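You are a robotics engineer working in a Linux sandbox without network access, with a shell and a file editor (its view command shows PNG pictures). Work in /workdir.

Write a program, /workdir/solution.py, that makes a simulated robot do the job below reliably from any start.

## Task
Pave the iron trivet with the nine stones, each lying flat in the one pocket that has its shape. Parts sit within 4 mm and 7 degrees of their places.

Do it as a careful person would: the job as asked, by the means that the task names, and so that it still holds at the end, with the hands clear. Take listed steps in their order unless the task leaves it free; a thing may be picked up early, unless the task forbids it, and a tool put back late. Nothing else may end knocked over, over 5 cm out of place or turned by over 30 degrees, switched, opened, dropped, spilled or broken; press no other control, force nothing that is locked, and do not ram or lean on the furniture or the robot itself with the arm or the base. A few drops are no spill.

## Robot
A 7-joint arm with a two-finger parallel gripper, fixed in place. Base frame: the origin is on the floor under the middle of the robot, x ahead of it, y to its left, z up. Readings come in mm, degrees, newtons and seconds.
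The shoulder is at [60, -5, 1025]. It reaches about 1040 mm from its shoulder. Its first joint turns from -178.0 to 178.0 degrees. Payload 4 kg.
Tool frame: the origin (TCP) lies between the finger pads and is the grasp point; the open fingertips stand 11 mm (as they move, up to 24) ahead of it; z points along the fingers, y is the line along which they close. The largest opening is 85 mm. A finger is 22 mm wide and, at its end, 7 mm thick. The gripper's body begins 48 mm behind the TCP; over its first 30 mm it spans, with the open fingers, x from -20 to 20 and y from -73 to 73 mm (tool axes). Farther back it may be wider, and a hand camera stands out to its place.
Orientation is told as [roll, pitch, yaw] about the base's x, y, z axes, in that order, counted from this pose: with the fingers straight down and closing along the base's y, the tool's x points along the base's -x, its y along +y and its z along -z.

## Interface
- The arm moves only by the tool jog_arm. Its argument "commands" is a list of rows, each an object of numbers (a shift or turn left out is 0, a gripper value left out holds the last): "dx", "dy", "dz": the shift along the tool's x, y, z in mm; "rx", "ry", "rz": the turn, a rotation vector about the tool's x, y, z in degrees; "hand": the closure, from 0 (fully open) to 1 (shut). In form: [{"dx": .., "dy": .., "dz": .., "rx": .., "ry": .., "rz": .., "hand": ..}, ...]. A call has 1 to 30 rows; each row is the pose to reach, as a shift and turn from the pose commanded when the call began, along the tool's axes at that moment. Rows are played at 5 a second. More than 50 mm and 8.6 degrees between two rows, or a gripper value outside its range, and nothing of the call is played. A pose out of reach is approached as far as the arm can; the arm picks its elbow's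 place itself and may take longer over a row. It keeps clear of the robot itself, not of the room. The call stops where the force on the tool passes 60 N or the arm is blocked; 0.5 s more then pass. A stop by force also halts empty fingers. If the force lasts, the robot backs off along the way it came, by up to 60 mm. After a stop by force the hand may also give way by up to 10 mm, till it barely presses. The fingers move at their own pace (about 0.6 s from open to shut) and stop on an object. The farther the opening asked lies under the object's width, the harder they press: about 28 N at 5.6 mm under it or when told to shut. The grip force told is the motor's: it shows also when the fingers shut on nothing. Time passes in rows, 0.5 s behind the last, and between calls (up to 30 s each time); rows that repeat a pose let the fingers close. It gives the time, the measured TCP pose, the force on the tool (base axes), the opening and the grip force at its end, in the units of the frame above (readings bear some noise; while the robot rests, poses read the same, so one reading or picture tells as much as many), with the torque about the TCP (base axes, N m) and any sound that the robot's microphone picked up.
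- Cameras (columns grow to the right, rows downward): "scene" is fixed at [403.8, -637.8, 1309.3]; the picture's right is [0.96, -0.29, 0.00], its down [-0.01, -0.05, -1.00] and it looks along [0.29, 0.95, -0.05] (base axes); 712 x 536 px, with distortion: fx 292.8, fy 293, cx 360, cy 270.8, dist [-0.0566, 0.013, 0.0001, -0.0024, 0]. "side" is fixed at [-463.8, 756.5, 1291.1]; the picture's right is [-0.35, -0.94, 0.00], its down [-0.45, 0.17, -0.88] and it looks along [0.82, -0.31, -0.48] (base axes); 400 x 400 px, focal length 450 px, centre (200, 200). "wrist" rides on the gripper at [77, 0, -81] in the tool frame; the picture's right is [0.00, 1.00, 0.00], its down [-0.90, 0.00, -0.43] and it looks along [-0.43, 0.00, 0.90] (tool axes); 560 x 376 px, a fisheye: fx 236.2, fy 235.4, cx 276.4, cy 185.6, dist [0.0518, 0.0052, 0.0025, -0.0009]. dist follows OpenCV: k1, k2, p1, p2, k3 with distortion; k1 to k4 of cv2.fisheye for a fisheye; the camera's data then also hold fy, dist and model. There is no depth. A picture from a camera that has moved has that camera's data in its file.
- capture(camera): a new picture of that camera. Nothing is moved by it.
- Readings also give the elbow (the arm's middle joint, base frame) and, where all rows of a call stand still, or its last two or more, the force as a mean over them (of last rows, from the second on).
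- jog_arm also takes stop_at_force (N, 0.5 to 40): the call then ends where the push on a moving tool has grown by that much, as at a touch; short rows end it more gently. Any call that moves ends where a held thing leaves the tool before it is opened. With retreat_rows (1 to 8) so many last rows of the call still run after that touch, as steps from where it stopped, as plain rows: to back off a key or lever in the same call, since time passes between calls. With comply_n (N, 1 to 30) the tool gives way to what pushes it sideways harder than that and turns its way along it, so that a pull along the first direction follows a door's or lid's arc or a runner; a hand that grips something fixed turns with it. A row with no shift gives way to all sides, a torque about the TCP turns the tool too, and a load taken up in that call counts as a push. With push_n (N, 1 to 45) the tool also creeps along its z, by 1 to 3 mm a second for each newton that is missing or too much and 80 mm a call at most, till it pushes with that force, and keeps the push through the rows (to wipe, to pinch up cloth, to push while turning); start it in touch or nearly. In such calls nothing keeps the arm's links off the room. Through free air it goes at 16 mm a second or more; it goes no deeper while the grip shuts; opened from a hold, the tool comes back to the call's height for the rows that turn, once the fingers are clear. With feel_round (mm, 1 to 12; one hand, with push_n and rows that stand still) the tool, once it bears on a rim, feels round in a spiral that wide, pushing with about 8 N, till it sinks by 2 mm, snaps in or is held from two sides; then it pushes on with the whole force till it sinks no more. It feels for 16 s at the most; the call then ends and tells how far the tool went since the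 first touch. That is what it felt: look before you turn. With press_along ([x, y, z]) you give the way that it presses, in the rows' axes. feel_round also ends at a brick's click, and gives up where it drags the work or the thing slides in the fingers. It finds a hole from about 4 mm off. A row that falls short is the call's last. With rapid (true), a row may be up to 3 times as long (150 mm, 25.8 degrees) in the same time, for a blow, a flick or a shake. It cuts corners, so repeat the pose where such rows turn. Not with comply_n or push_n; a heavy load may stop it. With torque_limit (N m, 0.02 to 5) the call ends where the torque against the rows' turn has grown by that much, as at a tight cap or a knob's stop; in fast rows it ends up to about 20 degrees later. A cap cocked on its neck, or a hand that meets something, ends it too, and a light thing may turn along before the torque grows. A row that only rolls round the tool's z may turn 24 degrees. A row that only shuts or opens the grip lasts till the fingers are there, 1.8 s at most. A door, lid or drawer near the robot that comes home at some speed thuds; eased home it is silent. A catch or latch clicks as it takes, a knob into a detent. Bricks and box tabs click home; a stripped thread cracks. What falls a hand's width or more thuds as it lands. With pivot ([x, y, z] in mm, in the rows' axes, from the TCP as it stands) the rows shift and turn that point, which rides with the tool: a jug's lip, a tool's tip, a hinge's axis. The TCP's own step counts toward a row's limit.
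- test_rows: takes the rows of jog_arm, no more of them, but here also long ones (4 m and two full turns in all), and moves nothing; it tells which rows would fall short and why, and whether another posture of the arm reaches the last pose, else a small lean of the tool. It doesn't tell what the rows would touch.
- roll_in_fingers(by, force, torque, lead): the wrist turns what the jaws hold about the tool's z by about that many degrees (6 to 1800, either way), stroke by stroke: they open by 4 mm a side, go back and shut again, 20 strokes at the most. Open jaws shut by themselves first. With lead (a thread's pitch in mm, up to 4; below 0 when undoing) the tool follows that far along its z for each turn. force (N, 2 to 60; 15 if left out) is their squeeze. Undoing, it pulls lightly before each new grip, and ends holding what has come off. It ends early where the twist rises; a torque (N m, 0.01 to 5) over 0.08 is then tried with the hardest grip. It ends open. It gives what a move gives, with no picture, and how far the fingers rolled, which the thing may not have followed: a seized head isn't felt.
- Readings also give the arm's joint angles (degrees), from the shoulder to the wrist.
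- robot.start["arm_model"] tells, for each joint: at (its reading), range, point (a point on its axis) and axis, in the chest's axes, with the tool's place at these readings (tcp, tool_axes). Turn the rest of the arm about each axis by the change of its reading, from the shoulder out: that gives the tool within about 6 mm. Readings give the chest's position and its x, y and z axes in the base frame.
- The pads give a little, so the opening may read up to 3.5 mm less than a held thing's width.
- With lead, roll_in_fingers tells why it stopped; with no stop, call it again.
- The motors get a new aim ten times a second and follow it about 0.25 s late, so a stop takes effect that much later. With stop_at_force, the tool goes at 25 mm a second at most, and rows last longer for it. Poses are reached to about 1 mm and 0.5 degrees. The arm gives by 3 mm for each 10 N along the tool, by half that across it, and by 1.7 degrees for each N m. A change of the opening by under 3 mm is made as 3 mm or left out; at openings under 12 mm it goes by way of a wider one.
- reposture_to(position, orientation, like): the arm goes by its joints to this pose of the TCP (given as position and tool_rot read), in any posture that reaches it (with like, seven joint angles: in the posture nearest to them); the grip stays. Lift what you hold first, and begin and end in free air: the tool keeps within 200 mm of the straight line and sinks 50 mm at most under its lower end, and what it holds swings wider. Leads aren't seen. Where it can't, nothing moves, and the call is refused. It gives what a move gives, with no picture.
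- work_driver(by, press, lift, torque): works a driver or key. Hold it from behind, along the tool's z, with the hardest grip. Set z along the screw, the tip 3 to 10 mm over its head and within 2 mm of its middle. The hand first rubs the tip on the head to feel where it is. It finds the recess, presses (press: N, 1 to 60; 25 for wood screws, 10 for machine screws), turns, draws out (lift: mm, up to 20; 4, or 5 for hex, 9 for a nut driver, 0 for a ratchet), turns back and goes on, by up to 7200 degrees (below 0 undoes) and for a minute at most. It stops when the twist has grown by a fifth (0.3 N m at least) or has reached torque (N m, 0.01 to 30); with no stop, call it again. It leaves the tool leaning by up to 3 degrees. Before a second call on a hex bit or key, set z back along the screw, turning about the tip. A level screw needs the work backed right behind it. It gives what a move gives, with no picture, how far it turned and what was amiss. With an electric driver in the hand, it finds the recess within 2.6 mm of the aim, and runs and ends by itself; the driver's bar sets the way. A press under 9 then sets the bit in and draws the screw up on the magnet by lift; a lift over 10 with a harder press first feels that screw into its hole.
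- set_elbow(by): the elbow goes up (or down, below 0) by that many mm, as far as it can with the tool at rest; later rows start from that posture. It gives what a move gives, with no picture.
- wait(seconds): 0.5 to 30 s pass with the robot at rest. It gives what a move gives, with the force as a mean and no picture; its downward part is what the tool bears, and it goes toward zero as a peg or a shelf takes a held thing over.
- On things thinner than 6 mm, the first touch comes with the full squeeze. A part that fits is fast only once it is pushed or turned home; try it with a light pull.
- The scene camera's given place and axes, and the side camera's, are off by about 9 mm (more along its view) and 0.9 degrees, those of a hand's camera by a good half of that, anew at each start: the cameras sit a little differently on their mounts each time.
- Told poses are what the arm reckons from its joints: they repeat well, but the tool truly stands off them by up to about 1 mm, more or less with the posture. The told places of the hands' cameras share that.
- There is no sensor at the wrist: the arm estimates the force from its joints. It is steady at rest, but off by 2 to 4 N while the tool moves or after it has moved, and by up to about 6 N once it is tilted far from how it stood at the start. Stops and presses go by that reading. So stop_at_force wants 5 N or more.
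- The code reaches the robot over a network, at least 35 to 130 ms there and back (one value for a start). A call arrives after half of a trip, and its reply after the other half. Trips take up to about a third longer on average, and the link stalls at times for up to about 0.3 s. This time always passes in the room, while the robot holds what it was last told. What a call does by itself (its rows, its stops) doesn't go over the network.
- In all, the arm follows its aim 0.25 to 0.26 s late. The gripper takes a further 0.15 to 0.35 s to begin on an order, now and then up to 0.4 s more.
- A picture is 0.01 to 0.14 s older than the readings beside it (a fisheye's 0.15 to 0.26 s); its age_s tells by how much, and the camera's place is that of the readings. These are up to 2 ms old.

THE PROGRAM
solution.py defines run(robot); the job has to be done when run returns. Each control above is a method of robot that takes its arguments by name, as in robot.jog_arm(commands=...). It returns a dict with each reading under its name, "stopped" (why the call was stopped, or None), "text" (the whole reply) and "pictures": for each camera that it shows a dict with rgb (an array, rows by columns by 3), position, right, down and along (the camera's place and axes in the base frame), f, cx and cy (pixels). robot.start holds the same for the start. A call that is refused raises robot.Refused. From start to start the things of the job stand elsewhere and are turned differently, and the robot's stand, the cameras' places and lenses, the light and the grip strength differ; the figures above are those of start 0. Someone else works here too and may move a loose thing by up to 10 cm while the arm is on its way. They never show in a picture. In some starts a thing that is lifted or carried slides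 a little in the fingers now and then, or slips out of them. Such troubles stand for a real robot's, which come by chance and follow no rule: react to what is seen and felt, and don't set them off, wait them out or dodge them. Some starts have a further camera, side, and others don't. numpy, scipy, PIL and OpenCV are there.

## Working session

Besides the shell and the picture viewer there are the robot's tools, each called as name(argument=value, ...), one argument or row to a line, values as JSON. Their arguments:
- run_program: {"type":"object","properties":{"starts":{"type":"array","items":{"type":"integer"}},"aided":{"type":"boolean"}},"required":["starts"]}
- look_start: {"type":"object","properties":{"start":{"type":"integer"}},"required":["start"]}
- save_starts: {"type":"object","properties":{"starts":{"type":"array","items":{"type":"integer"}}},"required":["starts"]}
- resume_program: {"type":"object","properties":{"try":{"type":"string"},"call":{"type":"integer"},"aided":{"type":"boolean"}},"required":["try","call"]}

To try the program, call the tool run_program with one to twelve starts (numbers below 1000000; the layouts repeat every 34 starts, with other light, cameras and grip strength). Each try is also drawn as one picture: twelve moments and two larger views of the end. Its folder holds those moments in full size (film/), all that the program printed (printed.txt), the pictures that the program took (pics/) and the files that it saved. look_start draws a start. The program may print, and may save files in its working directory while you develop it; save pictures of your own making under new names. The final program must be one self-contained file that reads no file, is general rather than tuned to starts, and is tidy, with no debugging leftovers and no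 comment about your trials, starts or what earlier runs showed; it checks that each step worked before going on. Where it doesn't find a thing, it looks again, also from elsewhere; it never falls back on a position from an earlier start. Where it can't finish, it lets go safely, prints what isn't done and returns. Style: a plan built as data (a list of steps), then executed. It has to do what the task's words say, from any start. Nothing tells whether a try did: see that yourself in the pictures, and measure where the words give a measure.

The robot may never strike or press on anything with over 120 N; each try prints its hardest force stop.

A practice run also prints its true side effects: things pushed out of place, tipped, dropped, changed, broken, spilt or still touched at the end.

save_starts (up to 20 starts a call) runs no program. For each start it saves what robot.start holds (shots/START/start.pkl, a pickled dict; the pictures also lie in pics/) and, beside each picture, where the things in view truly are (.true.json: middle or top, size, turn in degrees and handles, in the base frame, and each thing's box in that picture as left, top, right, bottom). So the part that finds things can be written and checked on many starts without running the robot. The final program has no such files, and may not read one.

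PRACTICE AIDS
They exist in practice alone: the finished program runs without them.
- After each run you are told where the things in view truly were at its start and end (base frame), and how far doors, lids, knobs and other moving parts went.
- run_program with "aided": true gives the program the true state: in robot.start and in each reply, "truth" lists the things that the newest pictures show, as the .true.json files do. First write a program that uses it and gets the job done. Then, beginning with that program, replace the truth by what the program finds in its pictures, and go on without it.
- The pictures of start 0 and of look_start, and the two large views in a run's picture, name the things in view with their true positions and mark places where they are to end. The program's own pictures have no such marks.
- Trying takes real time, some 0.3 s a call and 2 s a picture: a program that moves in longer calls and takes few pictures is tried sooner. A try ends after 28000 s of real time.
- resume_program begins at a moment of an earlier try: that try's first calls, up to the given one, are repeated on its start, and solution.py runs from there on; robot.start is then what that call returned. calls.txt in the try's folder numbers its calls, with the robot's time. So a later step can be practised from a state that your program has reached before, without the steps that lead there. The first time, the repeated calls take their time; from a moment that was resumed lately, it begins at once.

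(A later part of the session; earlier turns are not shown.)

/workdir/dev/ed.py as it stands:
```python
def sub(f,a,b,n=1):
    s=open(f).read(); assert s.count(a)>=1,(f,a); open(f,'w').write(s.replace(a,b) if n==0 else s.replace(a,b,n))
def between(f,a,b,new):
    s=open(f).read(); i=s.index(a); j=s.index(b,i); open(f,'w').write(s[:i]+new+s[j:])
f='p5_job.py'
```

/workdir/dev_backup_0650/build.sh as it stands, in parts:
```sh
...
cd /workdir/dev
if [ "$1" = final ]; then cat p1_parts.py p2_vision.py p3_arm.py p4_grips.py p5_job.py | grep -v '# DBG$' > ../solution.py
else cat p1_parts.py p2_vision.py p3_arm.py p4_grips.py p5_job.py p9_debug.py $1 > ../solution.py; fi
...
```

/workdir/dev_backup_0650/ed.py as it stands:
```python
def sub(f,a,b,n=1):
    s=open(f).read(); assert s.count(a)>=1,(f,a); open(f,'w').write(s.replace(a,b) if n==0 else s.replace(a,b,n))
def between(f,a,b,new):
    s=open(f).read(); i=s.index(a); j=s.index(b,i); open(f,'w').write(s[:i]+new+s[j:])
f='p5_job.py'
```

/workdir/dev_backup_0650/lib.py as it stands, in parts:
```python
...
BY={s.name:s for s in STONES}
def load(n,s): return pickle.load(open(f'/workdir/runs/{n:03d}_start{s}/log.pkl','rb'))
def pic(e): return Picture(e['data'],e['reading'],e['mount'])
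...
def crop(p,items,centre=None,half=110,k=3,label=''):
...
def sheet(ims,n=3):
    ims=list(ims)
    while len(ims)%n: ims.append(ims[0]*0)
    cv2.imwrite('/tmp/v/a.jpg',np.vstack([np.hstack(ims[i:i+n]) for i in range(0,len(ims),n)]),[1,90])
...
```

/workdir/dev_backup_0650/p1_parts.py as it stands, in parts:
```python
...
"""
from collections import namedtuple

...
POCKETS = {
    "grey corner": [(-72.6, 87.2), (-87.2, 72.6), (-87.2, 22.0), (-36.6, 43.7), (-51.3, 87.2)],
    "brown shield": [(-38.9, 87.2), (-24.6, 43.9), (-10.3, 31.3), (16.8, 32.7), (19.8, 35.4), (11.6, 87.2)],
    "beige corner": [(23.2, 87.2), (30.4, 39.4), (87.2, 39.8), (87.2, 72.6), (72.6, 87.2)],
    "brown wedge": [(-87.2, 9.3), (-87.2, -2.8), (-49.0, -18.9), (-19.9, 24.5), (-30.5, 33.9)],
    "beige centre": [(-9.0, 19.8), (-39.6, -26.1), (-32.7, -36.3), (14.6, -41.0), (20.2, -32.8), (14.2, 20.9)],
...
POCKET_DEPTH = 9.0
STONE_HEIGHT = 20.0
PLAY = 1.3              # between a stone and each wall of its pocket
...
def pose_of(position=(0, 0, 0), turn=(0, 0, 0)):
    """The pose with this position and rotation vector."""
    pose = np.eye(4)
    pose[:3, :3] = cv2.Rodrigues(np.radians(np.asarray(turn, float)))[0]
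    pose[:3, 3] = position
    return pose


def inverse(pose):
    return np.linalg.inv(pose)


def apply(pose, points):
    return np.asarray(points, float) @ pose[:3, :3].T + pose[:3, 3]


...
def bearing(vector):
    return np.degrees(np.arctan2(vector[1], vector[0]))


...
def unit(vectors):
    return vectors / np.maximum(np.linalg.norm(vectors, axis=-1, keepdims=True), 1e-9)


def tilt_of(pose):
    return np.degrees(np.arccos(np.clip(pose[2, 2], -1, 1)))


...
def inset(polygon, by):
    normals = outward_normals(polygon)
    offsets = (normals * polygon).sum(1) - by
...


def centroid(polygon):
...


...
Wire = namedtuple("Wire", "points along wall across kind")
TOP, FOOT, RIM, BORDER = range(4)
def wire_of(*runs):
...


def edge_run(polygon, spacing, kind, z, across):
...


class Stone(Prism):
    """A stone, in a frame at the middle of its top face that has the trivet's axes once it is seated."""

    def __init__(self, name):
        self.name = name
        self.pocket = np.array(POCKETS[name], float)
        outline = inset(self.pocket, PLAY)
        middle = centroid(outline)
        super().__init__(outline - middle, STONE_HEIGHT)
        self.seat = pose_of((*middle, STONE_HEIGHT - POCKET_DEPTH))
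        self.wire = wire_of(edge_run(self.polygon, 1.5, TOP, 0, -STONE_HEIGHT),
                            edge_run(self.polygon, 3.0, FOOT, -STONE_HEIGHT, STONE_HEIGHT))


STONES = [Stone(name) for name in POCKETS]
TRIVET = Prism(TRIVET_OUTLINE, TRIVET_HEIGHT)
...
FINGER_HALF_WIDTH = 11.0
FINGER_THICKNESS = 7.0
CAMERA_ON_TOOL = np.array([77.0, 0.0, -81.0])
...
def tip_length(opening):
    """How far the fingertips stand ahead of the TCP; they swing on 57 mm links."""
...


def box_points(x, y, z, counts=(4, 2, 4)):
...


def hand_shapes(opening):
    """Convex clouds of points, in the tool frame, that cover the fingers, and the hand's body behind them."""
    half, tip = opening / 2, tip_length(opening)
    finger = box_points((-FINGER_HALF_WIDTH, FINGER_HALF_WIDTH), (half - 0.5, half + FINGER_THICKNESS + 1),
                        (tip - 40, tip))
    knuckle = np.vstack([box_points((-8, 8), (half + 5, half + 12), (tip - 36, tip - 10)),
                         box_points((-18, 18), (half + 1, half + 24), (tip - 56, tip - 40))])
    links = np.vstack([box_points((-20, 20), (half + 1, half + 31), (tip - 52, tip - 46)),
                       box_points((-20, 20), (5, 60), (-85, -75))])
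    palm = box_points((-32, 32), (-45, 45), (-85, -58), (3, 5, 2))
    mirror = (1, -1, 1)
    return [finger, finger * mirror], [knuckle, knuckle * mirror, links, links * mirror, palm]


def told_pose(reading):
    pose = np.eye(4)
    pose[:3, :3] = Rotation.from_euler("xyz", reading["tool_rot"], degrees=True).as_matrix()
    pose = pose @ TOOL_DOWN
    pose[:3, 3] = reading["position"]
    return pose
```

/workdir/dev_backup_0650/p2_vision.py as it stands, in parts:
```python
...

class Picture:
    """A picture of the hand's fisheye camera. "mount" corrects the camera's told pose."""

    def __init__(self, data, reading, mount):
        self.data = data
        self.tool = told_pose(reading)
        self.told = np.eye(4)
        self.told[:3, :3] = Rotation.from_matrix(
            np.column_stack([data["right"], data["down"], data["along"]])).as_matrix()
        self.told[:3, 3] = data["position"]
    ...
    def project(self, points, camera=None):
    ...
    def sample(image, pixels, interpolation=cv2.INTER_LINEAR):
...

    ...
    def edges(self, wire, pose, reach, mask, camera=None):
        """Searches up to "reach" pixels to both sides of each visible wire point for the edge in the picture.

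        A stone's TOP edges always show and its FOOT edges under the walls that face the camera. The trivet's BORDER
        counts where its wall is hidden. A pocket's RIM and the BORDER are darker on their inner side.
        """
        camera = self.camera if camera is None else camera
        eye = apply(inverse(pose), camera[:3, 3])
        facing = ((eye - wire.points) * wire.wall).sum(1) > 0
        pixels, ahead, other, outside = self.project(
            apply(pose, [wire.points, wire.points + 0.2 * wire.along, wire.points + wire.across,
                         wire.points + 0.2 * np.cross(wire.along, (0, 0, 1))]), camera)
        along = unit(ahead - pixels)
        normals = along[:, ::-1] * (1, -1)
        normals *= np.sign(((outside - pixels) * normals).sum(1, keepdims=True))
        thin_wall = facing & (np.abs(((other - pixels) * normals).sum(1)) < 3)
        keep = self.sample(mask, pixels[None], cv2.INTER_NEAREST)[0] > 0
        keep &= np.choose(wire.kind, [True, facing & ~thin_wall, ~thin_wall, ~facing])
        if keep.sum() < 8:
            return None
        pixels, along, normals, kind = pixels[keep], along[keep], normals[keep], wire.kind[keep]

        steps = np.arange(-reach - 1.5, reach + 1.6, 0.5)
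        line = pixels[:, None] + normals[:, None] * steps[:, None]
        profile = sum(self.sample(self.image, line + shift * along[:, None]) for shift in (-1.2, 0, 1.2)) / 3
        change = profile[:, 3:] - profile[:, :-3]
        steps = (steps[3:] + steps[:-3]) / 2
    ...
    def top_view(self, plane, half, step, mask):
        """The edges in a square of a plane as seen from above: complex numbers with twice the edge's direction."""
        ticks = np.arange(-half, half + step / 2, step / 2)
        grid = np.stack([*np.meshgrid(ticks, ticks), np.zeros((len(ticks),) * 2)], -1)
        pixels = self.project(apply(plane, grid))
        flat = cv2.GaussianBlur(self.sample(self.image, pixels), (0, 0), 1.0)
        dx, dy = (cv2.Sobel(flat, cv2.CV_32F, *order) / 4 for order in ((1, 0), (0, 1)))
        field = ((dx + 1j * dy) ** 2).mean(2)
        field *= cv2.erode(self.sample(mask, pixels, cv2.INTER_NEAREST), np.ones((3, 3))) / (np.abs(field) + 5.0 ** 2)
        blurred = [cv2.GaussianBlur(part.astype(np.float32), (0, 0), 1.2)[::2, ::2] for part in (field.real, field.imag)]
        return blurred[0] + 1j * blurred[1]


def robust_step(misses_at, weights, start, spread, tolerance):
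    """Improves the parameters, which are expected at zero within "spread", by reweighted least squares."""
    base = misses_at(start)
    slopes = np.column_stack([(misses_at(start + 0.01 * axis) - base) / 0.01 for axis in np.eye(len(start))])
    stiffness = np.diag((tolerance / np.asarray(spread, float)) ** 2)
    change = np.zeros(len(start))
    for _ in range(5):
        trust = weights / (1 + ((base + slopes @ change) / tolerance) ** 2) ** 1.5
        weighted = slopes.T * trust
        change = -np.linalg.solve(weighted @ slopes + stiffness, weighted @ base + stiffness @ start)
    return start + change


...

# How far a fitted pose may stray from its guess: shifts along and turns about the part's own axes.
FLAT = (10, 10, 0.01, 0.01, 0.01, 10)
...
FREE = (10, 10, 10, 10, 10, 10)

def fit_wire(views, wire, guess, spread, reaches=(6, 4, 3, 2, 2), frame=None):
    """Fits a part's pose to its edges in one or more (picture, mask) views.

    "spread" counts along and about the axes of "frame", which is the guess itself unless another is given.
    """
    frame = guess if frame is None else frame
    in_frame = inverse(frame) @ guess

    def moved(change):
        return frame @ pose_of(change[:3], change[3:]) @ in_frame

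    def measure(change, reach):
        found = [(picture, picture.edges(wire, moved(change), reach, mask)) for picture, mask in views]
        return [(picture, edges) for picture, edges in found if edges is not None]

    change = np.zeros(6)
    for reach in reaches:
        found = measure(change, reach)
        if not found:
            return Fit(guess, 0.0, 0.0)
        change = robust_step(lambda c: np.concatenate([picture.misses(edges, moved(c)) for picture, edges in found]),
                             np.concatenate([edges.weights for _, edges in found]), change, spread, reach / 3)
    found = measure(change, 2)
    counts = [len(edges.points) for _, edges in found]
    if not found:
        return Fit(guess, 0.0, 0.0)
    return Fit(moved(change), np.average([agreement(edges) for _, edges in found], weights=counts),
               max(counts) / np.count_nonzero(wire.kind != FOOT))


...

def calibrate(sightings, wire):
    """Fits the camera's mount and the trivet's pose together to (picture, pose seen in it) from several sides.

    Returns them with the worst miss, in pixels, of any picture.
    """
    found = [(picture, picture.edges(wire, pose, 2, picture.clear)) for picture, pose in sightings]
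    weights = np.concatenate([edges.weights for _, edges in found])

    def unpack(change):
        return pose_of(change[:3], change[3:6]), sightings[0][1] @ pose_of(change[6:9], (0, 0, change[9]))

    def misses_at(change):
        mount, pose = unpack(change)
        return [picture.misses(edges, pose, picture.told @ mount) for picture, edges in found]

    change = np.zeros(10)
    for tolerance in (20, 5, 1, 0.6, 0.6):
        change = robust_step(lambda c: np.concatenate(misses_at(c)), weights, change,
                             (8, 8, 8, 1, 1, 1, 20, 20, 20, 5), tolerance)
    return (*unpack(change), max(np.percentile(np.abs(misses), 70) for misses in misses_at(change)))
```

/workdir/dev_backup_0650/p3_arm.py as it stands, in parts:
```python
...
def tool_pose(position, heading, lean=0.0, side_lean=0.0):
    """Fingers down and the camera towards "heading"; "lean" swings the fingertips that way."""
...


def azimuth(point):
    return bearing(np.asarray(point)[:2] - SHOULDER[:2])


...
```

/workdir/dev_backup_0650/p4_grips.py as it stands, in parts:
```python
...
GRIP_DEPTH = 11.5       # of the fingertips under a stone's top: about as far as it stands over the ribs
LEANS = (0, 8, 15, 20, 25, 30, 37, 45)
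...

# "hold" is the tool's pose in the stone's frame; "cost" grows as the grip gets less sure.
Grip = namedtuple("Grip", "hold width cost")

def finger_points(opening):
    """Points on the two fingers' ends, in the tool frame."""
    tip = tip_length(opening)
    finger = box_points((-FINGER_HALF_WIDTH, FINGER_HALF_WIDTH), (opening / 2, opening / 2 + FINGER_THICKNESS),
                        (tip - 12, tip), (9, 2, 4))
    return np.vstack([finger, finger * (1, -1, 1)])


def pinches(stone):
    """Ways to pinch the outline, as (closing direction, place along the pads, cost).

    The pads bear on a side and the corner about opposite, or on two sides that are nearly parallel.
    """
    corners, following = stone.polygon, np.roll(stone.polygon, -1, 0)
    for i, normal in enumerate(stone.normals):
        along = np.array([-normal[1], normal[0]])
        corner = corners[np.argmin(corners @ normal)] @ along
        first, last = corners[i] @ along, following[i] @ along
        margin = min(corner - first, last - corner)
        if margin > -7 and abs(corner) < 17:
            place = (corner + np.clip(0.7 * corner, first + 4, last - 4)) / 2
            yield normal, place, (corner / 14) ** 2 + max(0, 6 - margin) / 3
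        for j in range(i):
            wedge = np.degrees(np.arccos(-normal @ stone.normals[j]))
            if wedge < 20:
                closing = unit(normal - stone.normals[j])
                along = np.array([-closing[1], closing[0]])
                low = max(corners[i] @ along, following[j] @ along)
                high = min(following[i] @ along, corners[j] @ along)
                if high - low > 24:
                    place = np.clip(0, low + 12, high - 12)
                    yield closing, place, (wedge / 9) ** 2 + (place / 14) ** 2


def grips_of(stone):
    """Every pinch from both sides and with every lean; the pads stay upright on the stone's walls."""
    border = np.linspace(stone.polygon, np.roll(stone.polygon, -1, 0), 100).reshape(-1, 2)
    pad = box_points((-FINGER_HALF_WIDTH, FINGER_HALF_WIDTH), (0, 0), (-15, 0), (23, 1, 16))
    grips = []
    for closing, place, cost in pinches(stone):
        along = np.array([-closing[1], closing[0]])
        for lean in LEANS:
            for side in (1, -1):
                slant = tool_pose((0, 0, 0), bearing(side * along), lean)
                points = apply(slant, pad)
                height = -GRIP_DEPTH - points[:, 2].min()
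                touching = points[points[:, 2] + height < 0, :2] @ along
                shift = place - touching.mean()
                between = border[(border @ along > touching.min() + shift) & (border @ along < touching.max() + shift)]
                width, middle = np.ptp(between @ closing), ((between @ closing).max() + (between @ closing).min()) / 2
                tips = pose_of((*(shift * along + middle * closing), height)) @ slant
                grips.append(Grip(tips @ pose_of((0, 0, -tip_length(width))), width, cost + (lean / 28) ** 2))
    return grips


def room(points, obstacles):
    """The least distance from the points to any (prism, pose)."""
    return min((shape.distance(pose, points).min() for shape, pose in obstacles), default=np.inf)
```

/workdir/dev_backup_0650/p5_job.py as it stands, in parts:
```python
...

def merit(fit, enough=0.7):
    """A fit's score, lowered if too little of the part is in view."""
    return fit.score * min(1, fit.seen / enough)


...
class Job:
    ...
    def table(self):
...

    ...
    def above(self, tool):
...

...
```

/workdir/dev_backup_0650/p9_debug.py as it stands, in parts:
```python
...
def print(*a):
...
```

```bash
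cd /workdir/dev && cat > /tmp/e1.py <<'E'
exec(open('/workdir/dev/ed.py').read())
# ---- parts
f='p1_parts.py'
between(f,'class Stone(Prism):','STONES = [','''UPRIGHT = pose_of((0, 0, STONE_HEIGHT))
UPSIDE_DOWN = pose_of(turn=(180, 0, 0))


def middle_of(pose):
    """The middle of a stone that has this pose."""
    return apply(pose, (0, 0, -STONE_HEIGHT / 2))


class Stone(Prism):
    """A stone, in a frame at the middle of its top face that has the trivet's axes once it is seated.

    Its rests are UPRIGHT, UPSIDE_DOWN and those in "standing": its poses on a ground, seen from the point under it.
    """

    def __init__(self, name):
        self.name = name
        self.pocket = np.array(POCKETS[name], float)
        outline = inset(self.pocket, PLAY)
        middle = centroid(outline)
        super().__init__(outline - middle, STONE_HEIGHT)
        self.seat = pose_of((*middle, STONE_HEIGHT - POCKET_DEPTH))
        self.wire, self.wire_from_below = (
            wire_of(edge_run(self.polygon, 1.5, TOP, near, far - near), edge_run(self.polygon, 3, FOOT, far, near - far))
            for near, far in ((0, -STONE_HEIGHT), (-STONE_HEIGHT, 0)))
        self.standing = []
        for side, (normal, offset) in enumerate(zip(self.normals, self.offsets)):
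            rest = pose_of((0, -STONE_HEIGHT / 2, offset), (90, 0, 0)) @ pose_of(turn=(0, 0, -90 - bearing(normal)))
            first, last = apply(rest, np.roll(self.top, -side, 0)[:2])[:, 0]
            if first < -1 and last > 1:
                self.standing.append(rest)

    def settled(self, pose):
        """The pose, turned so that the face which is nearest to the ground lies level."""
        downs = [pose[:3, :3] @ -rest[2, :3] for rest in (UPRIGHT, UPSIDE_DOWN, *self.standing)]
        down = min(downs, key=lambda direction: direction[2])
        turn = unit(np.cross(down, (0, 0, -1))) * np.degrees(np.arccos(np.clip(-down[2], -1, 1)))
        return pose_of(pose[:3, 3], turn) @ pose_of(-pose[:3, 3]) @ pose

    def heights(self, pose):
        return apply(pose, self.skin)[:, 2]


''')
sub(f,'''    mirror = (1, -1, 1)
    return [finger, finger * mirror], [knuckle, knuckle * mirror, links, links * mirror, palm]
''','''    mirror = (1, -1, 1)
    return [finger, finger * mirror], [knuckle, knuckle * mirror, links, links * mirror, palm]


def finger_points(opening):
    """Points on the two fingers' ends, in the tool frame."""
    tip = tip_length(opening)
    finger = box_points((-FINGER_HALF_WIDTH, FINGER_HALF_WIDTH), (opening / 2, opening / 2 + FINGER_THICKNESS),
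                        (tip - 12, tip), (9, 2, 4))
    return np.vstack([finger, finger * (1, -1, 1)])


def hand_points(opening):
    """Points on all of the hand that may come near the table."""
    camera = CAMERA_ON_TOOL + box_points((-15, 15), (-20, 20), (-25, 5), (2, 3, 2))
    return np.vstack([finger_points(opening), *hand_shapes(opening)[1], camera])
''')
between('p4_grips.py','def finger_points','def pinches','')

# ---- vision
f='p2_vision.py'
sub(f,'''class Picture:
''','''def edge_field(image, mask, blur):
    """Each pixel's edge as the two parts of a complex number: up to 1 long, with twice the direction across it."""
    dx, dy = (cv2.Sobel(image, cv2.CV_32F, *order) / 4 for order in ((1, 0), (0, 1)))
    field = ((dx + 1j * dy) ** 2).mean(2)
    field *= cv2.erode(mask, np.ones((3, 3))) / (np.abs(field) + 5.0 ** 2)
    return cv2.GaussianBlur(np.dstack([field.real, field.imag]).astype(np.float32), (0, 0), blur)


def facing_sides(wire, eyes):
    """Whether the wall, and the flat face, at each wire point is turned to an eye in the part's frame."""
    sight = eyes[..., None, :] - wire.points
    return (sight * wire.wall).sum(-1) > 0, (sight * wire.across).sum(-1) < 0


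class Picture:
''')
sub(f,'''        A stone's TOP edges always show and its FOOT edges under the walls that face the camera. The trivet's BORDER
        counts where its wall is hidden. A pocket's RIM and the BORDER are darker on their inner side.
''','''        A stone's TOP and FOOT edges show where a face beside them does. The trivet's BORDER counts where its wall is
        hidden. A pocket's RIM and the BORDER are darker on their inner side.
''')
sub(f,'''        eye = apply(inverse(pose), camera[:3, 3])
        facing = ((eye - wire.points) * wire.wall).sum(1) > 0
''','''        facing, face_shows = facing_sides(wire, apply(inverse(pose), camera[:3, 3]))
''')
sub(f,'''        keep &= np.choose(wire.kind, [True, facing & ~thin_wall, ~thin_wall, ~facing])
''','''        on_stone = face_shows | (facing & ~thin_wall)
        keep &= np.choose(wire.kind, [on_stone, on_stone, ~thin_wall, ~facing])
''')
between(f,'''        """The edges in a square of a plane as seen''','def robust_step','''        """The edge field in a square of a plane, as seen from above."""
        ticks = np.arange(-half, half + step / 2, step / 2)
        grid = np.stack([*np.meshgrid(ticks, ticks), np.zeros((len(ticks),) * 2)], -1)
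        pixels = self.project(apply(plane, grid))
        flat = cv2.GaussianBlur(self.sample(self.image, pixels), (0, 0), 1.0)
        return edge_field(flat, self.sample(mask, pixels, cv2.INTER_NEAREST), 1.2)[::2, ::2] @ (1, 1j)


''')
sub(f,'''def calibrate(sightings''','''def match_standing(picture, stone, ground, half, count):
    """The "count" poses in a square of the ground at which the stone, standing on a side, matches the picture best."""
    field = edge_field(picture.image, picture.clear, 1.6)
    spots = ground + box_points((-half, half), (-half, half), (0, 0), (half // 2, half // 2, 1))
    wire = Wire(*(column[::4] for column in stone.wire))
    peaks = []
    for rest in stone.standing:
        for angle in range(0, 360, 9):
            pose = pose_of(turn=(0, 0, angle)) @ rest
            shows = np.logical_or(*facing_sides(wire, apply(inverse(pose), picture.camera[:3, 3] - spots)))
            pixels, ahead = (picture.project(spots[:, None] + apply(pose, points))
                             for points in (wire.points, wire.points + wire.along))
            across = unit(ahead - pixels) @ (1j, -1)
            matches = (picture.sample(field, pixels) @ (1, 1j) * np.conj(across) ** 2).real
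            scores = (matches * shows).sum(1) / (shows.sum(1) + 10)
            peaks.append((scores.max(), pose_of(spots[scores.argmax()]) @ pose))
    return [pose for _, pose in sorted(peaks, key=lambda peak: -peak[0])[:count]]


def calibrate(sightings''')
sub(f,'''def fit_wire(views, wire, guess, spread, reaches=(6, 4, 3, 2, 2), frame=None):''','''def fit_wire(views, wire, guess, spread, reaches=(6, 4, 3, 2, 2), frame=None):''')
sub(f,'''    "spread" counts along and about the axes of "frame", which is the guess itself unless another is given.
    """
    frame = guess if frame is None else frame
''','''    "spread" counts along and about the axes of "frame", or else along and about the base's axes at the part.
    """
    frame = pose_of(guess[:3, 3]) if frame is None else frame
''')
sub(f,"# How far a fitted pose may stray from its guess: shifts along and turns about the part's own axes.","# How far a fitted pose may stray from its guess: three shifts and three turns.")
E
python3 /tmp/e1.py && cat > /tmp/t2.py <<'E'
exec(open('/workdir/dev/lib.py').read())
import time
for s in STONES:
    out=[]
    for c,place,cost in pinches(s):
        al=np.array([-c[1],c[0],0])
        for side in (1,-1):
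            a=[np.degrees(np.arccos(np.clip(-r[2,:3]@(side*al),-1,1))) for r in s.standing]
            out.append((round(cost,1),round(min(a))))
    print(s.name,len(s.standing),[ (round(s.heights(r).min(),1),round(s.heights(r).max())) for r in s.standing],out)
L=load(10,9); s=BY['beige corner']
ps=[pic(L[i]) for i in (107,108)]
ims=[]
for p in ps:
    t=time.time(); G=match_standing(p,s,np.array([545,370,762.]),110,10); print(time.time()-t)
    F=[fit_wire([(p,p.clear)],s.wire,g,(10,10,10,3,3,10),(4,3,2)) for g in G]
    F2=[fit_wire([(q,q.clear) for q in ps],s.wire,f.pose,FREE,(7,5,3,2,2)) for f in F]
    for g,f,f2 in zip(G,F,F2): print(middle_of(g),round(f.score,2),round(f2.score,2),round(f2.seen,2),middle_of(f2.pose),tilt_of(f2.pose))
    b=max(F2,key=lambda f:f.score); ims.append(crop(p,[(s,b.pose,(0,255,0))],half=80))
sheet(ims,2)
E
python3 /tmp/t2.py
```

```text
grey corner 5 [(np.float64(-0.0), 53), (np.float64(-0.0), 48), (np.float64(-0.0), 51), (np.float64(0.0), 52), (np.float64(0.0), 62)] [(np.float64(0.8), 45), (np.float64(0.8), 26), (np.float64(0.8), 23), (np.float64(0.8), 0), (np.float64(0.2), 5), (np.float64(0.2), 23), (np.float64(4.3), 9), (np.float64(4.3), 14)]
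brown shield 5 [(np.float64(-0.0), 45), (np.float64(0.0), 53), (np.float64(-0.0), 55), (np.float64(0.0), 47), (np.float64(-0.0), 53)] [(np.float64(2.7), 46), (np.float64(2.7), 49), (np.float64(3.8), 33), (np.float64(3.8), 7), (np.float64(1.1), 14), (np.float64(1.1), 11), (np.float64(0.0), 18), (np.float64(0.0), 9)]
beige corner 5 [(np.float64(-0.0), 58), (np.float64(-0.0), 45), (np.float64(0.0), 61), (np.float64(-0.0), 61), (np.float64(-0.0), 45)] [(np.float64(0.1), 8), (np.float64(0.1), 9), (np.float64(1.1), 4), (np.float64(1.1), 4), (np.float64(0.9), 45), (np.float64(0.9), 45), (np.float64(0.0), 8), (np.float64(0.0), 0)]
brown wedge 3 [(np.float64(0.0), 53), (np.float64(-0.0), 45), (np.float64(-0.0), 38)] [(np.float64(2.0), 11), (np.float64(2.0), 44), (np.float64(0.2), 44), (np.float64(0.2), 57)]
beige centre 5 [(np.float64(-0.0), 51), (np.float64(0.0), 68), (np.float64(-0.0), 59), (np.float64(0.0), 56), (np.float64(-0.0), 59)] [(np.float64(0.0), 22), (np.float64(0.0), 36), (np.float64(1.1), 12), (np.float64(1.1), 28), (np.float64(0.4), 4), (np.float64(0.4), 12)]
grey block 4 [(np.float64(0.0), 59), (np.float64(0.0), 52), (np.float64(0.0), 60), (np.float64(-0.0), 53)] [(np.float64(0.5), 3), (np.float64(0.5), 7), (np.float64(1.3), 1), (np.float64(1.3), 6)]
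beige long 5 [(np.float64(0.0), 42), (np.float64(0.0), 68), (np.float64(-0.0), 48), (np.float64(0.0), 51), (np.float64(0.0), 58)] [(np.float64(0.5), 0), (np.float64(0.5), 23), (np.float64(3.4), 26), (np.float64(3.4), 45), (np.float64(4.5), 13), (np.float64(4.5), 10), (np.float64(2.6), 56), (np.float64(2.6), 34), (np.float64(3.0), 23), (np.float64(3.0), 3)]
grey trapezium 4 [(np.float64(-0.0), 63), (np.float64(-0.0), 36), (np.float64(0.0), 63), (np.float64(-0.0), 37)] [(np.float64(0.1), 19), (np.float64(0.1), 13), (np.float64(0.1), 24), (np.float64(0.1), 18), (np.float64(0.4), 16), (np.float64(0.4), 21)]
brown corner 5 [(np.float64(-0.0), 63), (np.float64(0.0), 55), (np.float64(-0.0), 61), (np.float64(0.0), 61), (np.float64(-0.0), 52)] [(np.float64(4.0), 34), (np.float64(4.0), 45), (np.float64(1.5), 45), (np.float64(1.5), 26), (np.float64(0.6), 11), (np.float64(0.6), 0), (np.float64(4.3), 1), (np.float64(4.3), 9), (np.float64(0.4), 8), (np.float64(0.4), 11), (np.float64(1.4), 13), (np.float64(1.4), 5)]
5.093089818954468
[573.52 394.44 789.55] 0.97 0.66 1.12 [577.32 396.71 777.48] 96.46895739838769
[549.07 317.04 789.43] 0.53 0.34 1.25 [547.52 322.4  807.49] 96.39590951367994
[565.37 333.33 789.43] 0.57 0.38 1.25 [559.35 326.36 784.53] 96.61851665405867
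[451.3  406.67 789.43] 0.48 0.46 1.25 [431.93 425.38 799.32] 97.3382684916094
[439.07 414.81 784.73] 0.51 0.41 1.25 [449.1  409.73 796.86] 92.12739602713191
[451.3  406.67 789.55] 0.46 0.55 1.26 [453.97 409.62 804.71] 97.13187192851956
[573.52 435.19 789.43] 0.73 0.54 1.25 [574.32 440.05 780.72] 84.14916311344942
[561.3  414.81 789.55] 0.69 0.6 1.24 [559.56 411.05 800.93] 88.4628459082039
[439.07 414.81 789.55] 0.52 0.54 1.24 [448.97 412.88 801.33] 97.17664024579912
[451.3  406.67 791.9 ] 0.47 0.48 1.23 [454.26 409.22 803.59] 97.23187390155351
5.075964689254761
[569.44 394.44 784.73] 0.91 0.91 0.77 [572.   393.91 781.73] 88.6476468557064
[569.44 394.44 784.73] 0.91 0.91 0.77 [572.   393.91 781.72] 88.65376608132266
[553.15 402.59 784.73] 0.68 0.43 1.25 [560.8  398.38 766.6 ] 83.953432686383
[553.15 402.59 784.73] 0.68 0.43 1.25 [560.79 398.49 766.78] 84.13911964371678
[569.44 398.52 784.73] 0.91 0.91 0.77 [572.   393.92 781.73] 88.65131617084865
[561.3  398.52 791.9 ] 0.67 0.72 0.72 [554.56 404.65 805.38] 88.92496975583303
[516.48 480.   789.43] 0.54 0.38 1.25 [506.1  488.55 777.74] 93.7418105155177
[557.22 402.59 784.73] 0.43 0.41 1.25 [563.9  397.98 764.07] 90.66720293090177
[553.15 402.59 784.29] 0.64 0.45 1.16 [560.58 397.7  765.61] 83.52082410859497
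[451.3  418.89 789.43] 0.49 0.36 1.25 [444.36 418.41 765.41] 87.73644815579638
```

```bash
cd /workdir/dev && cat > /tmp/e2.py <<'E'
exec(open('/workdir/dev/ed.py').read())
f='p4_grips.py'
between(f,'# "hold" is the tool','def pinches','''# "hold" is the tool's pose in the stone's frame; "cost" grows as the grip gets less sure. With this grip the stone
# is set down in the given "rest", or let go "tipped" from it, so that it settles there.
Grip = namedtuple("Grip", "hold width cost rest tipped", defaults=(UPRIGHT, np.eye(4)))


''')
sub(f,'def grips_of(stone):','def grips_of(stone, leans=LEANS, depth=GRIP_DEPTH):')
sub(f,'for lean in LEANS:','for lean in leans:')
sub(f,'height = -GRIP_DEPTH - points','height = -depth - points')
sub(f,'def room(points','''def righting_grips(stone):
    """Grips on a stone that has fallen over.

    One that lies upside down is stood on a side, after being laid elsewhere if need be. One that stands is taken by
    its faces and leant over until it settles the right way up.
    """
    def from_below(grip):
        return pose_of((0, 0, -STONE_HEIGHT)) @ np.diag([1, 1, -1, 1]) @ grip.hold @ np.diag([1, -1, 1, 1])

    grips = [Grip(from_below(grip), grip.width, grip.cost + 15, UPSIDE_DOWN) for grip in grips_of(stone)]
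    for rest in stone.standing:
        for grip in grips_of(stone, (48, 56), GRIP_DEPTH + 3):
            tool = rest @ from_below(grip)
            askew = np.degrees(np.arcsin(abs(tool[2, 1])))
            if tool[2, 2] < 0 and askew < 30 and apply(tool, hand_points(grip.width + 10))[:, 2].min() > 2:
                grips.append(Grip(from_below(grip), grip.width, grip.cost + (askew / 15) ** 2, rest))

        up = rest[2, :2]
        crest = min(offset / (normal @ up) for normal, offset in zip(stone.normals, stone.offsets) if normal @ up > 0.01)
        pivot = pose_of((*(-rest[2, 3] * up), -STONE_HEIGHT))
        tipped = pivot @ pose_of(turn=(50 * up[1], -50 * up[0], 0)) @ inverse(pivot)
        for heading, lean in itertools.product((0, 180), (0, 15, 30)):
            tips = tool_pose((0, 0, rest[2, 3] + crest - 13), heading, lean)
            hold = inverse(rest) @ tips @ pose_of((0, 0, -tip_length(STONE_HEIGHT)))
            grips.append(Grip(hold, STONE_HEIGHT, (lean / 28) ** 2, UPRIGHT, tipped))
    return grips


def room(points''')
sub('p1_parts.py','from collections import namedtuple','import itertools\nfrom collections import namedtuple')

f='p3_arm.py'
sub(f,'def azimuth(point)','''def drawn_up(tool, by):
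    """The tool pose, shifted upwards as nearly as the fingers can slide along a thing between them."""
    return pose_of(by * unit((0, 0, 1) - tool[2, 1] * tool[:3, 1])) @ tool


def azimuth(point)''')

f='p5_job.py'
sub(f,'''def merit(fit''','''def is_upright(pose):
    return tilt_of(pose) < 55


def suits(pose, grip):
    """Whether the grip takes a stone in this pose from above, with neither the camera nor one finger too low."""
    tool = pose @ grip.hold
    if grip.width == STONE_HEIGHT:
        return abs(tool[2, 1]) < 0.6 and (pose @ inverse(grip.tipped))[2, 2] > 0.55 and False
    return True


def merit(fit''') if False else None
sub(f,'''def merit(fit''','''def is_upright(pose):
    return tilt_of(pose) < 55


def merit(fit''')
E
python3 /tmp/e2.py && cat > /tmp/t3.py <<'E'
exec(open('/workdir/dev/lib.py').read())
for s in STONES:
    G=righting_grips(s)
    st=[g for g in G if any(g.rest is r for r in s.standing)]
    tp=[g for g in G if g.rest is UPRIGHT]
    print(s.name,len(G),len(st),len(tp))
    for g in st[:20]:
        a=UPSIDE_DOWN@g.hold; b=g.rest@g.hold
        print('   stand cost %.1f w %.0f  pick tilt %.0f low %.1f | leave tilt %.0f low %.1f cam %.0f'%(g.cost,g.width,180-tilt_of(a),apply(a,hand_points(g.width+10))[:,2].min(),180-tilt_of(b),apply(b,hand_points(g.width+10))[:,2].min(),apply(b,CAMERA_ON_TOOL)[2])) if s.name in('brown wedge','grey trapezium') else None
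    print('  tip',[(round(180-tilt_of(g.rest@g.tipped@g.hold)),round(float(apply(g.rest@g.tipped@g.hold,hand_points(31))[:,2].min()),1),round(float(s.heights(g.rest@g.tipped).min()),1)) for g in tp[::3]])
E
python3 /tmp/t3.py
```

```text
grey corner 99 5 30
  tip [(40, 20.2, -0.0), (40, 20.2, -0.0), (40, 15.9, -0.0), (40, 15.9, -0.0), (40, 20.3, 0.0), (40, 20.3, 0.0), (40, 15.8, 0.0), (40, 15.8, 0.0), (40, 23.4, 0.0), (40, 23.4, 0.0)]
brown shield 102 8 30
  tip [(40, 14.9, -0.0), (40, 14.9, -0.0), (40, 21.4, 0.0), (40, 21.4, 0.0), (40, 23.3, -0.0), (40, 23.3, -0.0), (40, 14.9, 0.0), (40, 14.9, 0.0), (40, 23.3, -0.0), (40, 23.3, -0.0)]
beige corner 103 9 30
  tip [(40, 26.9, 0.0), (40, 26.9, 0.0), (40, 17.1, -0.0), (40, 17.1, -0.0), (40, 26.8, 0.0), (40, 26.8, 0.0), (40, 27.9, 0.0), (40, 27.9, 0.0), (40, 17.1, 0.0), (40, 17.1, 0.0)]
brown wedge 50 0 18
  tip [(40, 14.1, 0.0), (40, 14.1, 0.0), (40, 8.3, -0.0), (40, 8.3, -0.0), (40, 8.8, -0.0), (40, 8.8, -0.0)]
beige centre 82 4 30
  tip [(40, 19.8, -0.0), (40, 19.8, -0.0), (40, 27.8, -0.0), (40, 27.8, -0.0), (40, 25.9, 0.0), (40, 25.9, 0.0), (40, 19.5, 0.0), (40, 19.5, 0.0), (40, 25.9, -0.0), (40, 25.9, -0.0)]
grey block 64 8 24
  tip [(40, 26.3, -0.0), (40, 26.3, -0.0), (40, 19.5, 0.0), (40, 19.5, 0.0), (40, 26.3, 0.0), (40, 26.3, 0.0), (40, 19.5, 0.0), (40, 19.5, 0.0)]
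beige long 116 6 30
  tip [(40, 12.1, -0.0), (40, 12.1, -0.0), (40, 29.4, 0.0), (40, 29.4, 0.0), (40, 12.0, -0.0), (40, 12.0, -0.0), (40, 18.4, 0.0), (40, 18.4, 0.0), (40, 24.0, 0.0), (40, 24.0, 0.0)]
grey trapezium 76 4 24
   stand cost 4.5 w 36  pick tilt 48 low 6.4 | leave tilt 44 low 4.3 cam 43
   stand cost 5.5 w 35  pick tilt 56 low 6.3 | leave tilt 37 low 5.0 cam 60
   stand cost 5.3 w 35  pick tilt 48 low 6.4 | leave tilt 46 low 3.0 cam 44
   stand cost 6.3 w 35  pick tilt 56 low 6.3 | leave tilt 39 low 3.7 cam 59
  tip [(40, 28.3, -0.0), (40, 28.3, -0.0), (40, 9.0, 0.0), (40, 9.0, 0.0), (40, 28.1, 0.0), (40, 28.1, 0.0), (40, 8.9, -0.0), (40, 8.9, -0.0)]
brown corner 138 12 30
  tip [(40, 26.2, 0.0), (40, 26.2, 0.0), (40, 21.1, 0.0), (40, 21.1, 0.0), (40, 25.9, 0.0), (40, 25.9, 0.0), (40, 26.3, 0.0), (40, 26.3, 0.0), (40, 21.1, -0.0), (40, 21.1, -0.0)]
```

```bash
cd /workdir/dev && cat > /tmp/t3.py <<'E'
exec(open('/workdir/dev/lib.py').read())
def from_below(grip):
    return pose_of((0, 0, -STONE_HEIGHT)) @ np.diag([1, 1, -1, 1]) @ grip.hold @ np.diag([1, -1, 1, 1])
for s in (BY['brown wedge'],BY['grey trapezium'],BY['beige centre']):
  for depth in (11.5,14.5):
    for rest in s.standing:
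        for grip in grips_of(s,(48,56),depth):
            tool=rest@from_below(grip); askew=np.degrees(np.arcsin(abs(tool[2,1])))
            if tool[2,2]<0 and askew<50: print(s.name,depth,'w %.0f cost %.1f askew %.0f tilt %.0f low %.1f'%(grip.width,grip.cost,askew,180-tilt_of(tool),apply(tool,hand_points(grip.width+10))[:,2].min()))
E
python3 /tmp/t3.py
```

```text
brown wedge 11.5 w 38 cost 3.1 askew 44 tilt 57 low -17.9
brown wedge 11.5 w 38 cost 4.2 askew 44 tilt 53 low -17.3
brown wedge 11.5 w 53 cost 4.9 askew 11 tilt 43 low -12.0
brown wedge 11.5 w 53 cost 6.0 askew 11 tilt 36 low -11.1
brown wedge 11.5 w 53 cost 4.9 askew 44 tilt 57 low -19.4
brown wedge 11.5 w 53 cost 6.0 askew 44 tilt 53 low -18.7
brown wedge 14.5 w 38 cost 3.1 askew 44 tilt 57 low -17.4
brown wedge 14.5 w 38 cost 4.2 askew 44 tilt 53 low -16.9
brown wedge 14.5 w 53 cost 4.9 askew 11 tilt 43 low -11.4
brown wedge 14.5 w 53 cost 6.0 askew 11 tilt 36 low -10.5
brown wedge 14.5 w 53 cost 4.9 askew 44 tilt 57 low -18.9
brown wedge 14.5 w 53 cost 6.0 askew 44 tilt 53 low -18.3
grey trapezium 11.5 w 35 cost 3.3 askew 16 tilt 44 low 3.7
grey trapezium 11.5 w 35 cost 4.4 askew 16 tilt 37 low 4.5
grey trapezium 11.5 w 63 cost 3.0 askew 19 tilt 45 low -15.7
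grey trapezium 11.5 w 63 cost 4.1 askew 19 tilt 38 low -14.8
grey trapezium 11.5 w 63 cost 3.1 askew 18 tilt 45 low -15.5
grey trapezium 11.5 w 63 cost 4.1 askew 18 tilt 38 low -14.6
grey trapezium 11.5 w 35 cost 3.3 askew 21 tilt 46 low 2.4
grey trapezium 11.5 w 35 cost 4.4 askew 21 tilt 39 low 3.2
grey trapezium 11.5 w 63 cost 3.0 askew 13 tilt 44 low 0.3
grey trapezium 11.5 w 63 cost 4.1 askew 13 tilt 36 low 1.2
grey trapezium 11.5 w 63 cost 3.1 askew 24 tilt 47 low -5.5
grey trapezium 11.5 w 63 cost 4.1 askew 24 tilt 41 low -4.6
grey trapezium 14.5 w 36 cost 3.3 askew 16 tilt 44 low 4.3
grey trapezium 14.5 w 35 cost 4.4 askew 16 tilt 37 low 5.0
grey trapezium 14.5 w 63 cost 3.0 askew 19 tilt 45 low -15.1
grey trapezium 14.5 w 63 cost 4.1 askew 19 tilt 38 low -14.3
grey trapezium 14.5 w 63 cost 3.1 askew 18 tilt 45 low -14.9
grey trapezium 14.5 w 63 cost 4.1 askew 18 tilt 38 low -14.1
grey trapezium 14.5 w 35 cost 3.3 askew 21 tilt 46 low 3.0
grey trapezium 14.5 w 35 cost 4.4 askew 21 tilt 39 low 3.7
grey trapezium 14.5 w 63 cost 3.0 askew 13 tilt 44 low 0.9
grey trapezium 14.5 w 63 cost 4.1 askew 13 tilt 36 low 1.8
grey trapezium 14.5 w 63 cost 3.1 askew 24 tilt 47 low -4.9
grey trapezium 14.5 w 63 cost 4.1 askew 24 tilt 41 low -4.1
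beige centre 11.5 w 59 cost 4.1 askew 28 tilt 49 low -2.2
beige centre 11.5 w 59 cost 5.1 askew 28 tilt 43 low -1.4
beige centre 11.5 w 56 cost 3.4 askew 50 tilt 61 low -19.0
beige centre 11.5 w 56 cost 4.4 askew 50 tilt 58 low -18.2
beige centre 11.5 w 51 cost 3.0 askew 22 tilt 47 low 7.4
beige centre 11.5 w 51 cost 4.0 askew 22 tilt 40 low 8.3
beige centre 11.5 w 59 cost 4.1 askew 40 tilt 55 low 10.6
beige centre 11.5 w 59 cost 5.1 askew 40 tilt 50 low 11.3
beige centre 11.5 w 51 cost 3.0 askew 28 tilt 49 low -9.8
beige centre 11.5 w 51 cost 4.0 askew 28 tilt 43 low -9.0
beige centre 11.5 w 56 cost 3.4 askew 12 tilt 43 low -6.0
beige centre 11.5 w 56 cost 4.4 askew 12 tilt 36 low -5.1
beige centre 11.5 w 51 cost 3.0 askew 50 tilt 61 low -18.5
beige centre 11.5 w 51 cost 4.0 askew 50 tilt 58 low -17.7
beige centre 11.5 w 59 cost 4.1 askew 12 tilt 43 low -13.4
beige centre 11.5 w 59 cost 5.1 askew 12 tilt 36 low -12.5
beige centre 11.5 w 51 cost 3.0 askew 36 tilt 53 low 3.6
beige centre 11.5 w 51 cost 4.0 askew 36 tilt 48 low 4.3
beige centre 11.5 w 56 cost 3.4 askew 4 tilt 42 low 24.0
beige centre 11.5 w 56 cost 4.4 askew 4 tilt 34 low 24.9
beige centre 14.5 w 59 cost 4.1 askew 28 tilt 49 low -1.6
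beige centre 14.5 w 59 cost 5.1 askew 28 tilt 43 low -0.9
beige centre 14.5 w 56 cost 3.4 askew 50 tilt 61 low -18.6
beige centre 14.5 w 56 cost 4.4 askew 50 tilt 58 low -17.8
beige centre 14.5 w 51 cost 3.0 askew 22 tilt 47 low 8.1
beige centre 14.5 w 51 cost 4.0 askew 22 tilt 40 low 8.8
beige centre 14.5 w 59 cost 4.1 askew 40 tilt 55 low 11.1
beige centre 14.5 w 59 cost 5.1 askew 40 tilt 50 low 11.8
beige centre 14.5 w 51 cost 3.0 askew 28 tilt 49 low -9.2
beige centre 14.5 w 51 cost 4.0 askew 28 tilt 43 low -8.5
beige centre 14.5 w 56 cost 3.4 askew 12 tilt 43 low -5.4
beige centre 14.5 w 56 cost 4.4 askew 12 tilt 36 low -4.6
beige centre 14.5 w 51 cost 3.0 askew 50 tilt 61 low -18.1
beige centre 14.5 w 51 cost 4.0 askew 50 tilt 58 low -17.3
beige centre 14.5 w 59 cost 4.1 askew 12 tilt 43 low -12.7
beige centre 14.5 w 59 cost 5.1 askew 12 tilt 36 low -11.9
beige centre 14.5 w 51 cost 3.0 askew 36 tilt 53 low 4.1
beige centre 14.5 w 51 cost 4.0 askew 36 tilt 48 low 4.7
beige centre 14.5 w 56 cost 3.4 askew 4 tilt 42 low 24.7
beige centre 14.5 w 56 cost 4.4 askew 4 tilt 34 low 25.5
```

```bash
cd /workdir/runs/010_start13 && ls film && python3 -c "
import cv2,glob
f=sorted(glob.glob('film/*'))
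print([cv2.imread(x).shape for x in f][:3])
im=cv2.imread('film.png'); print(im.shape)
"
```

```text
00_0s.png
01_29s.png
02_62s.png
03_90s.png
04_118s.png
05_149s.png
06_192s.png
07_243s.png
08_303s.png
09_377s.png
10_468s.png
11_561s.png
[(400, 640, 3), (400, 640, 3), (400, 640, 3)]
(1000, 1280, 3)
```

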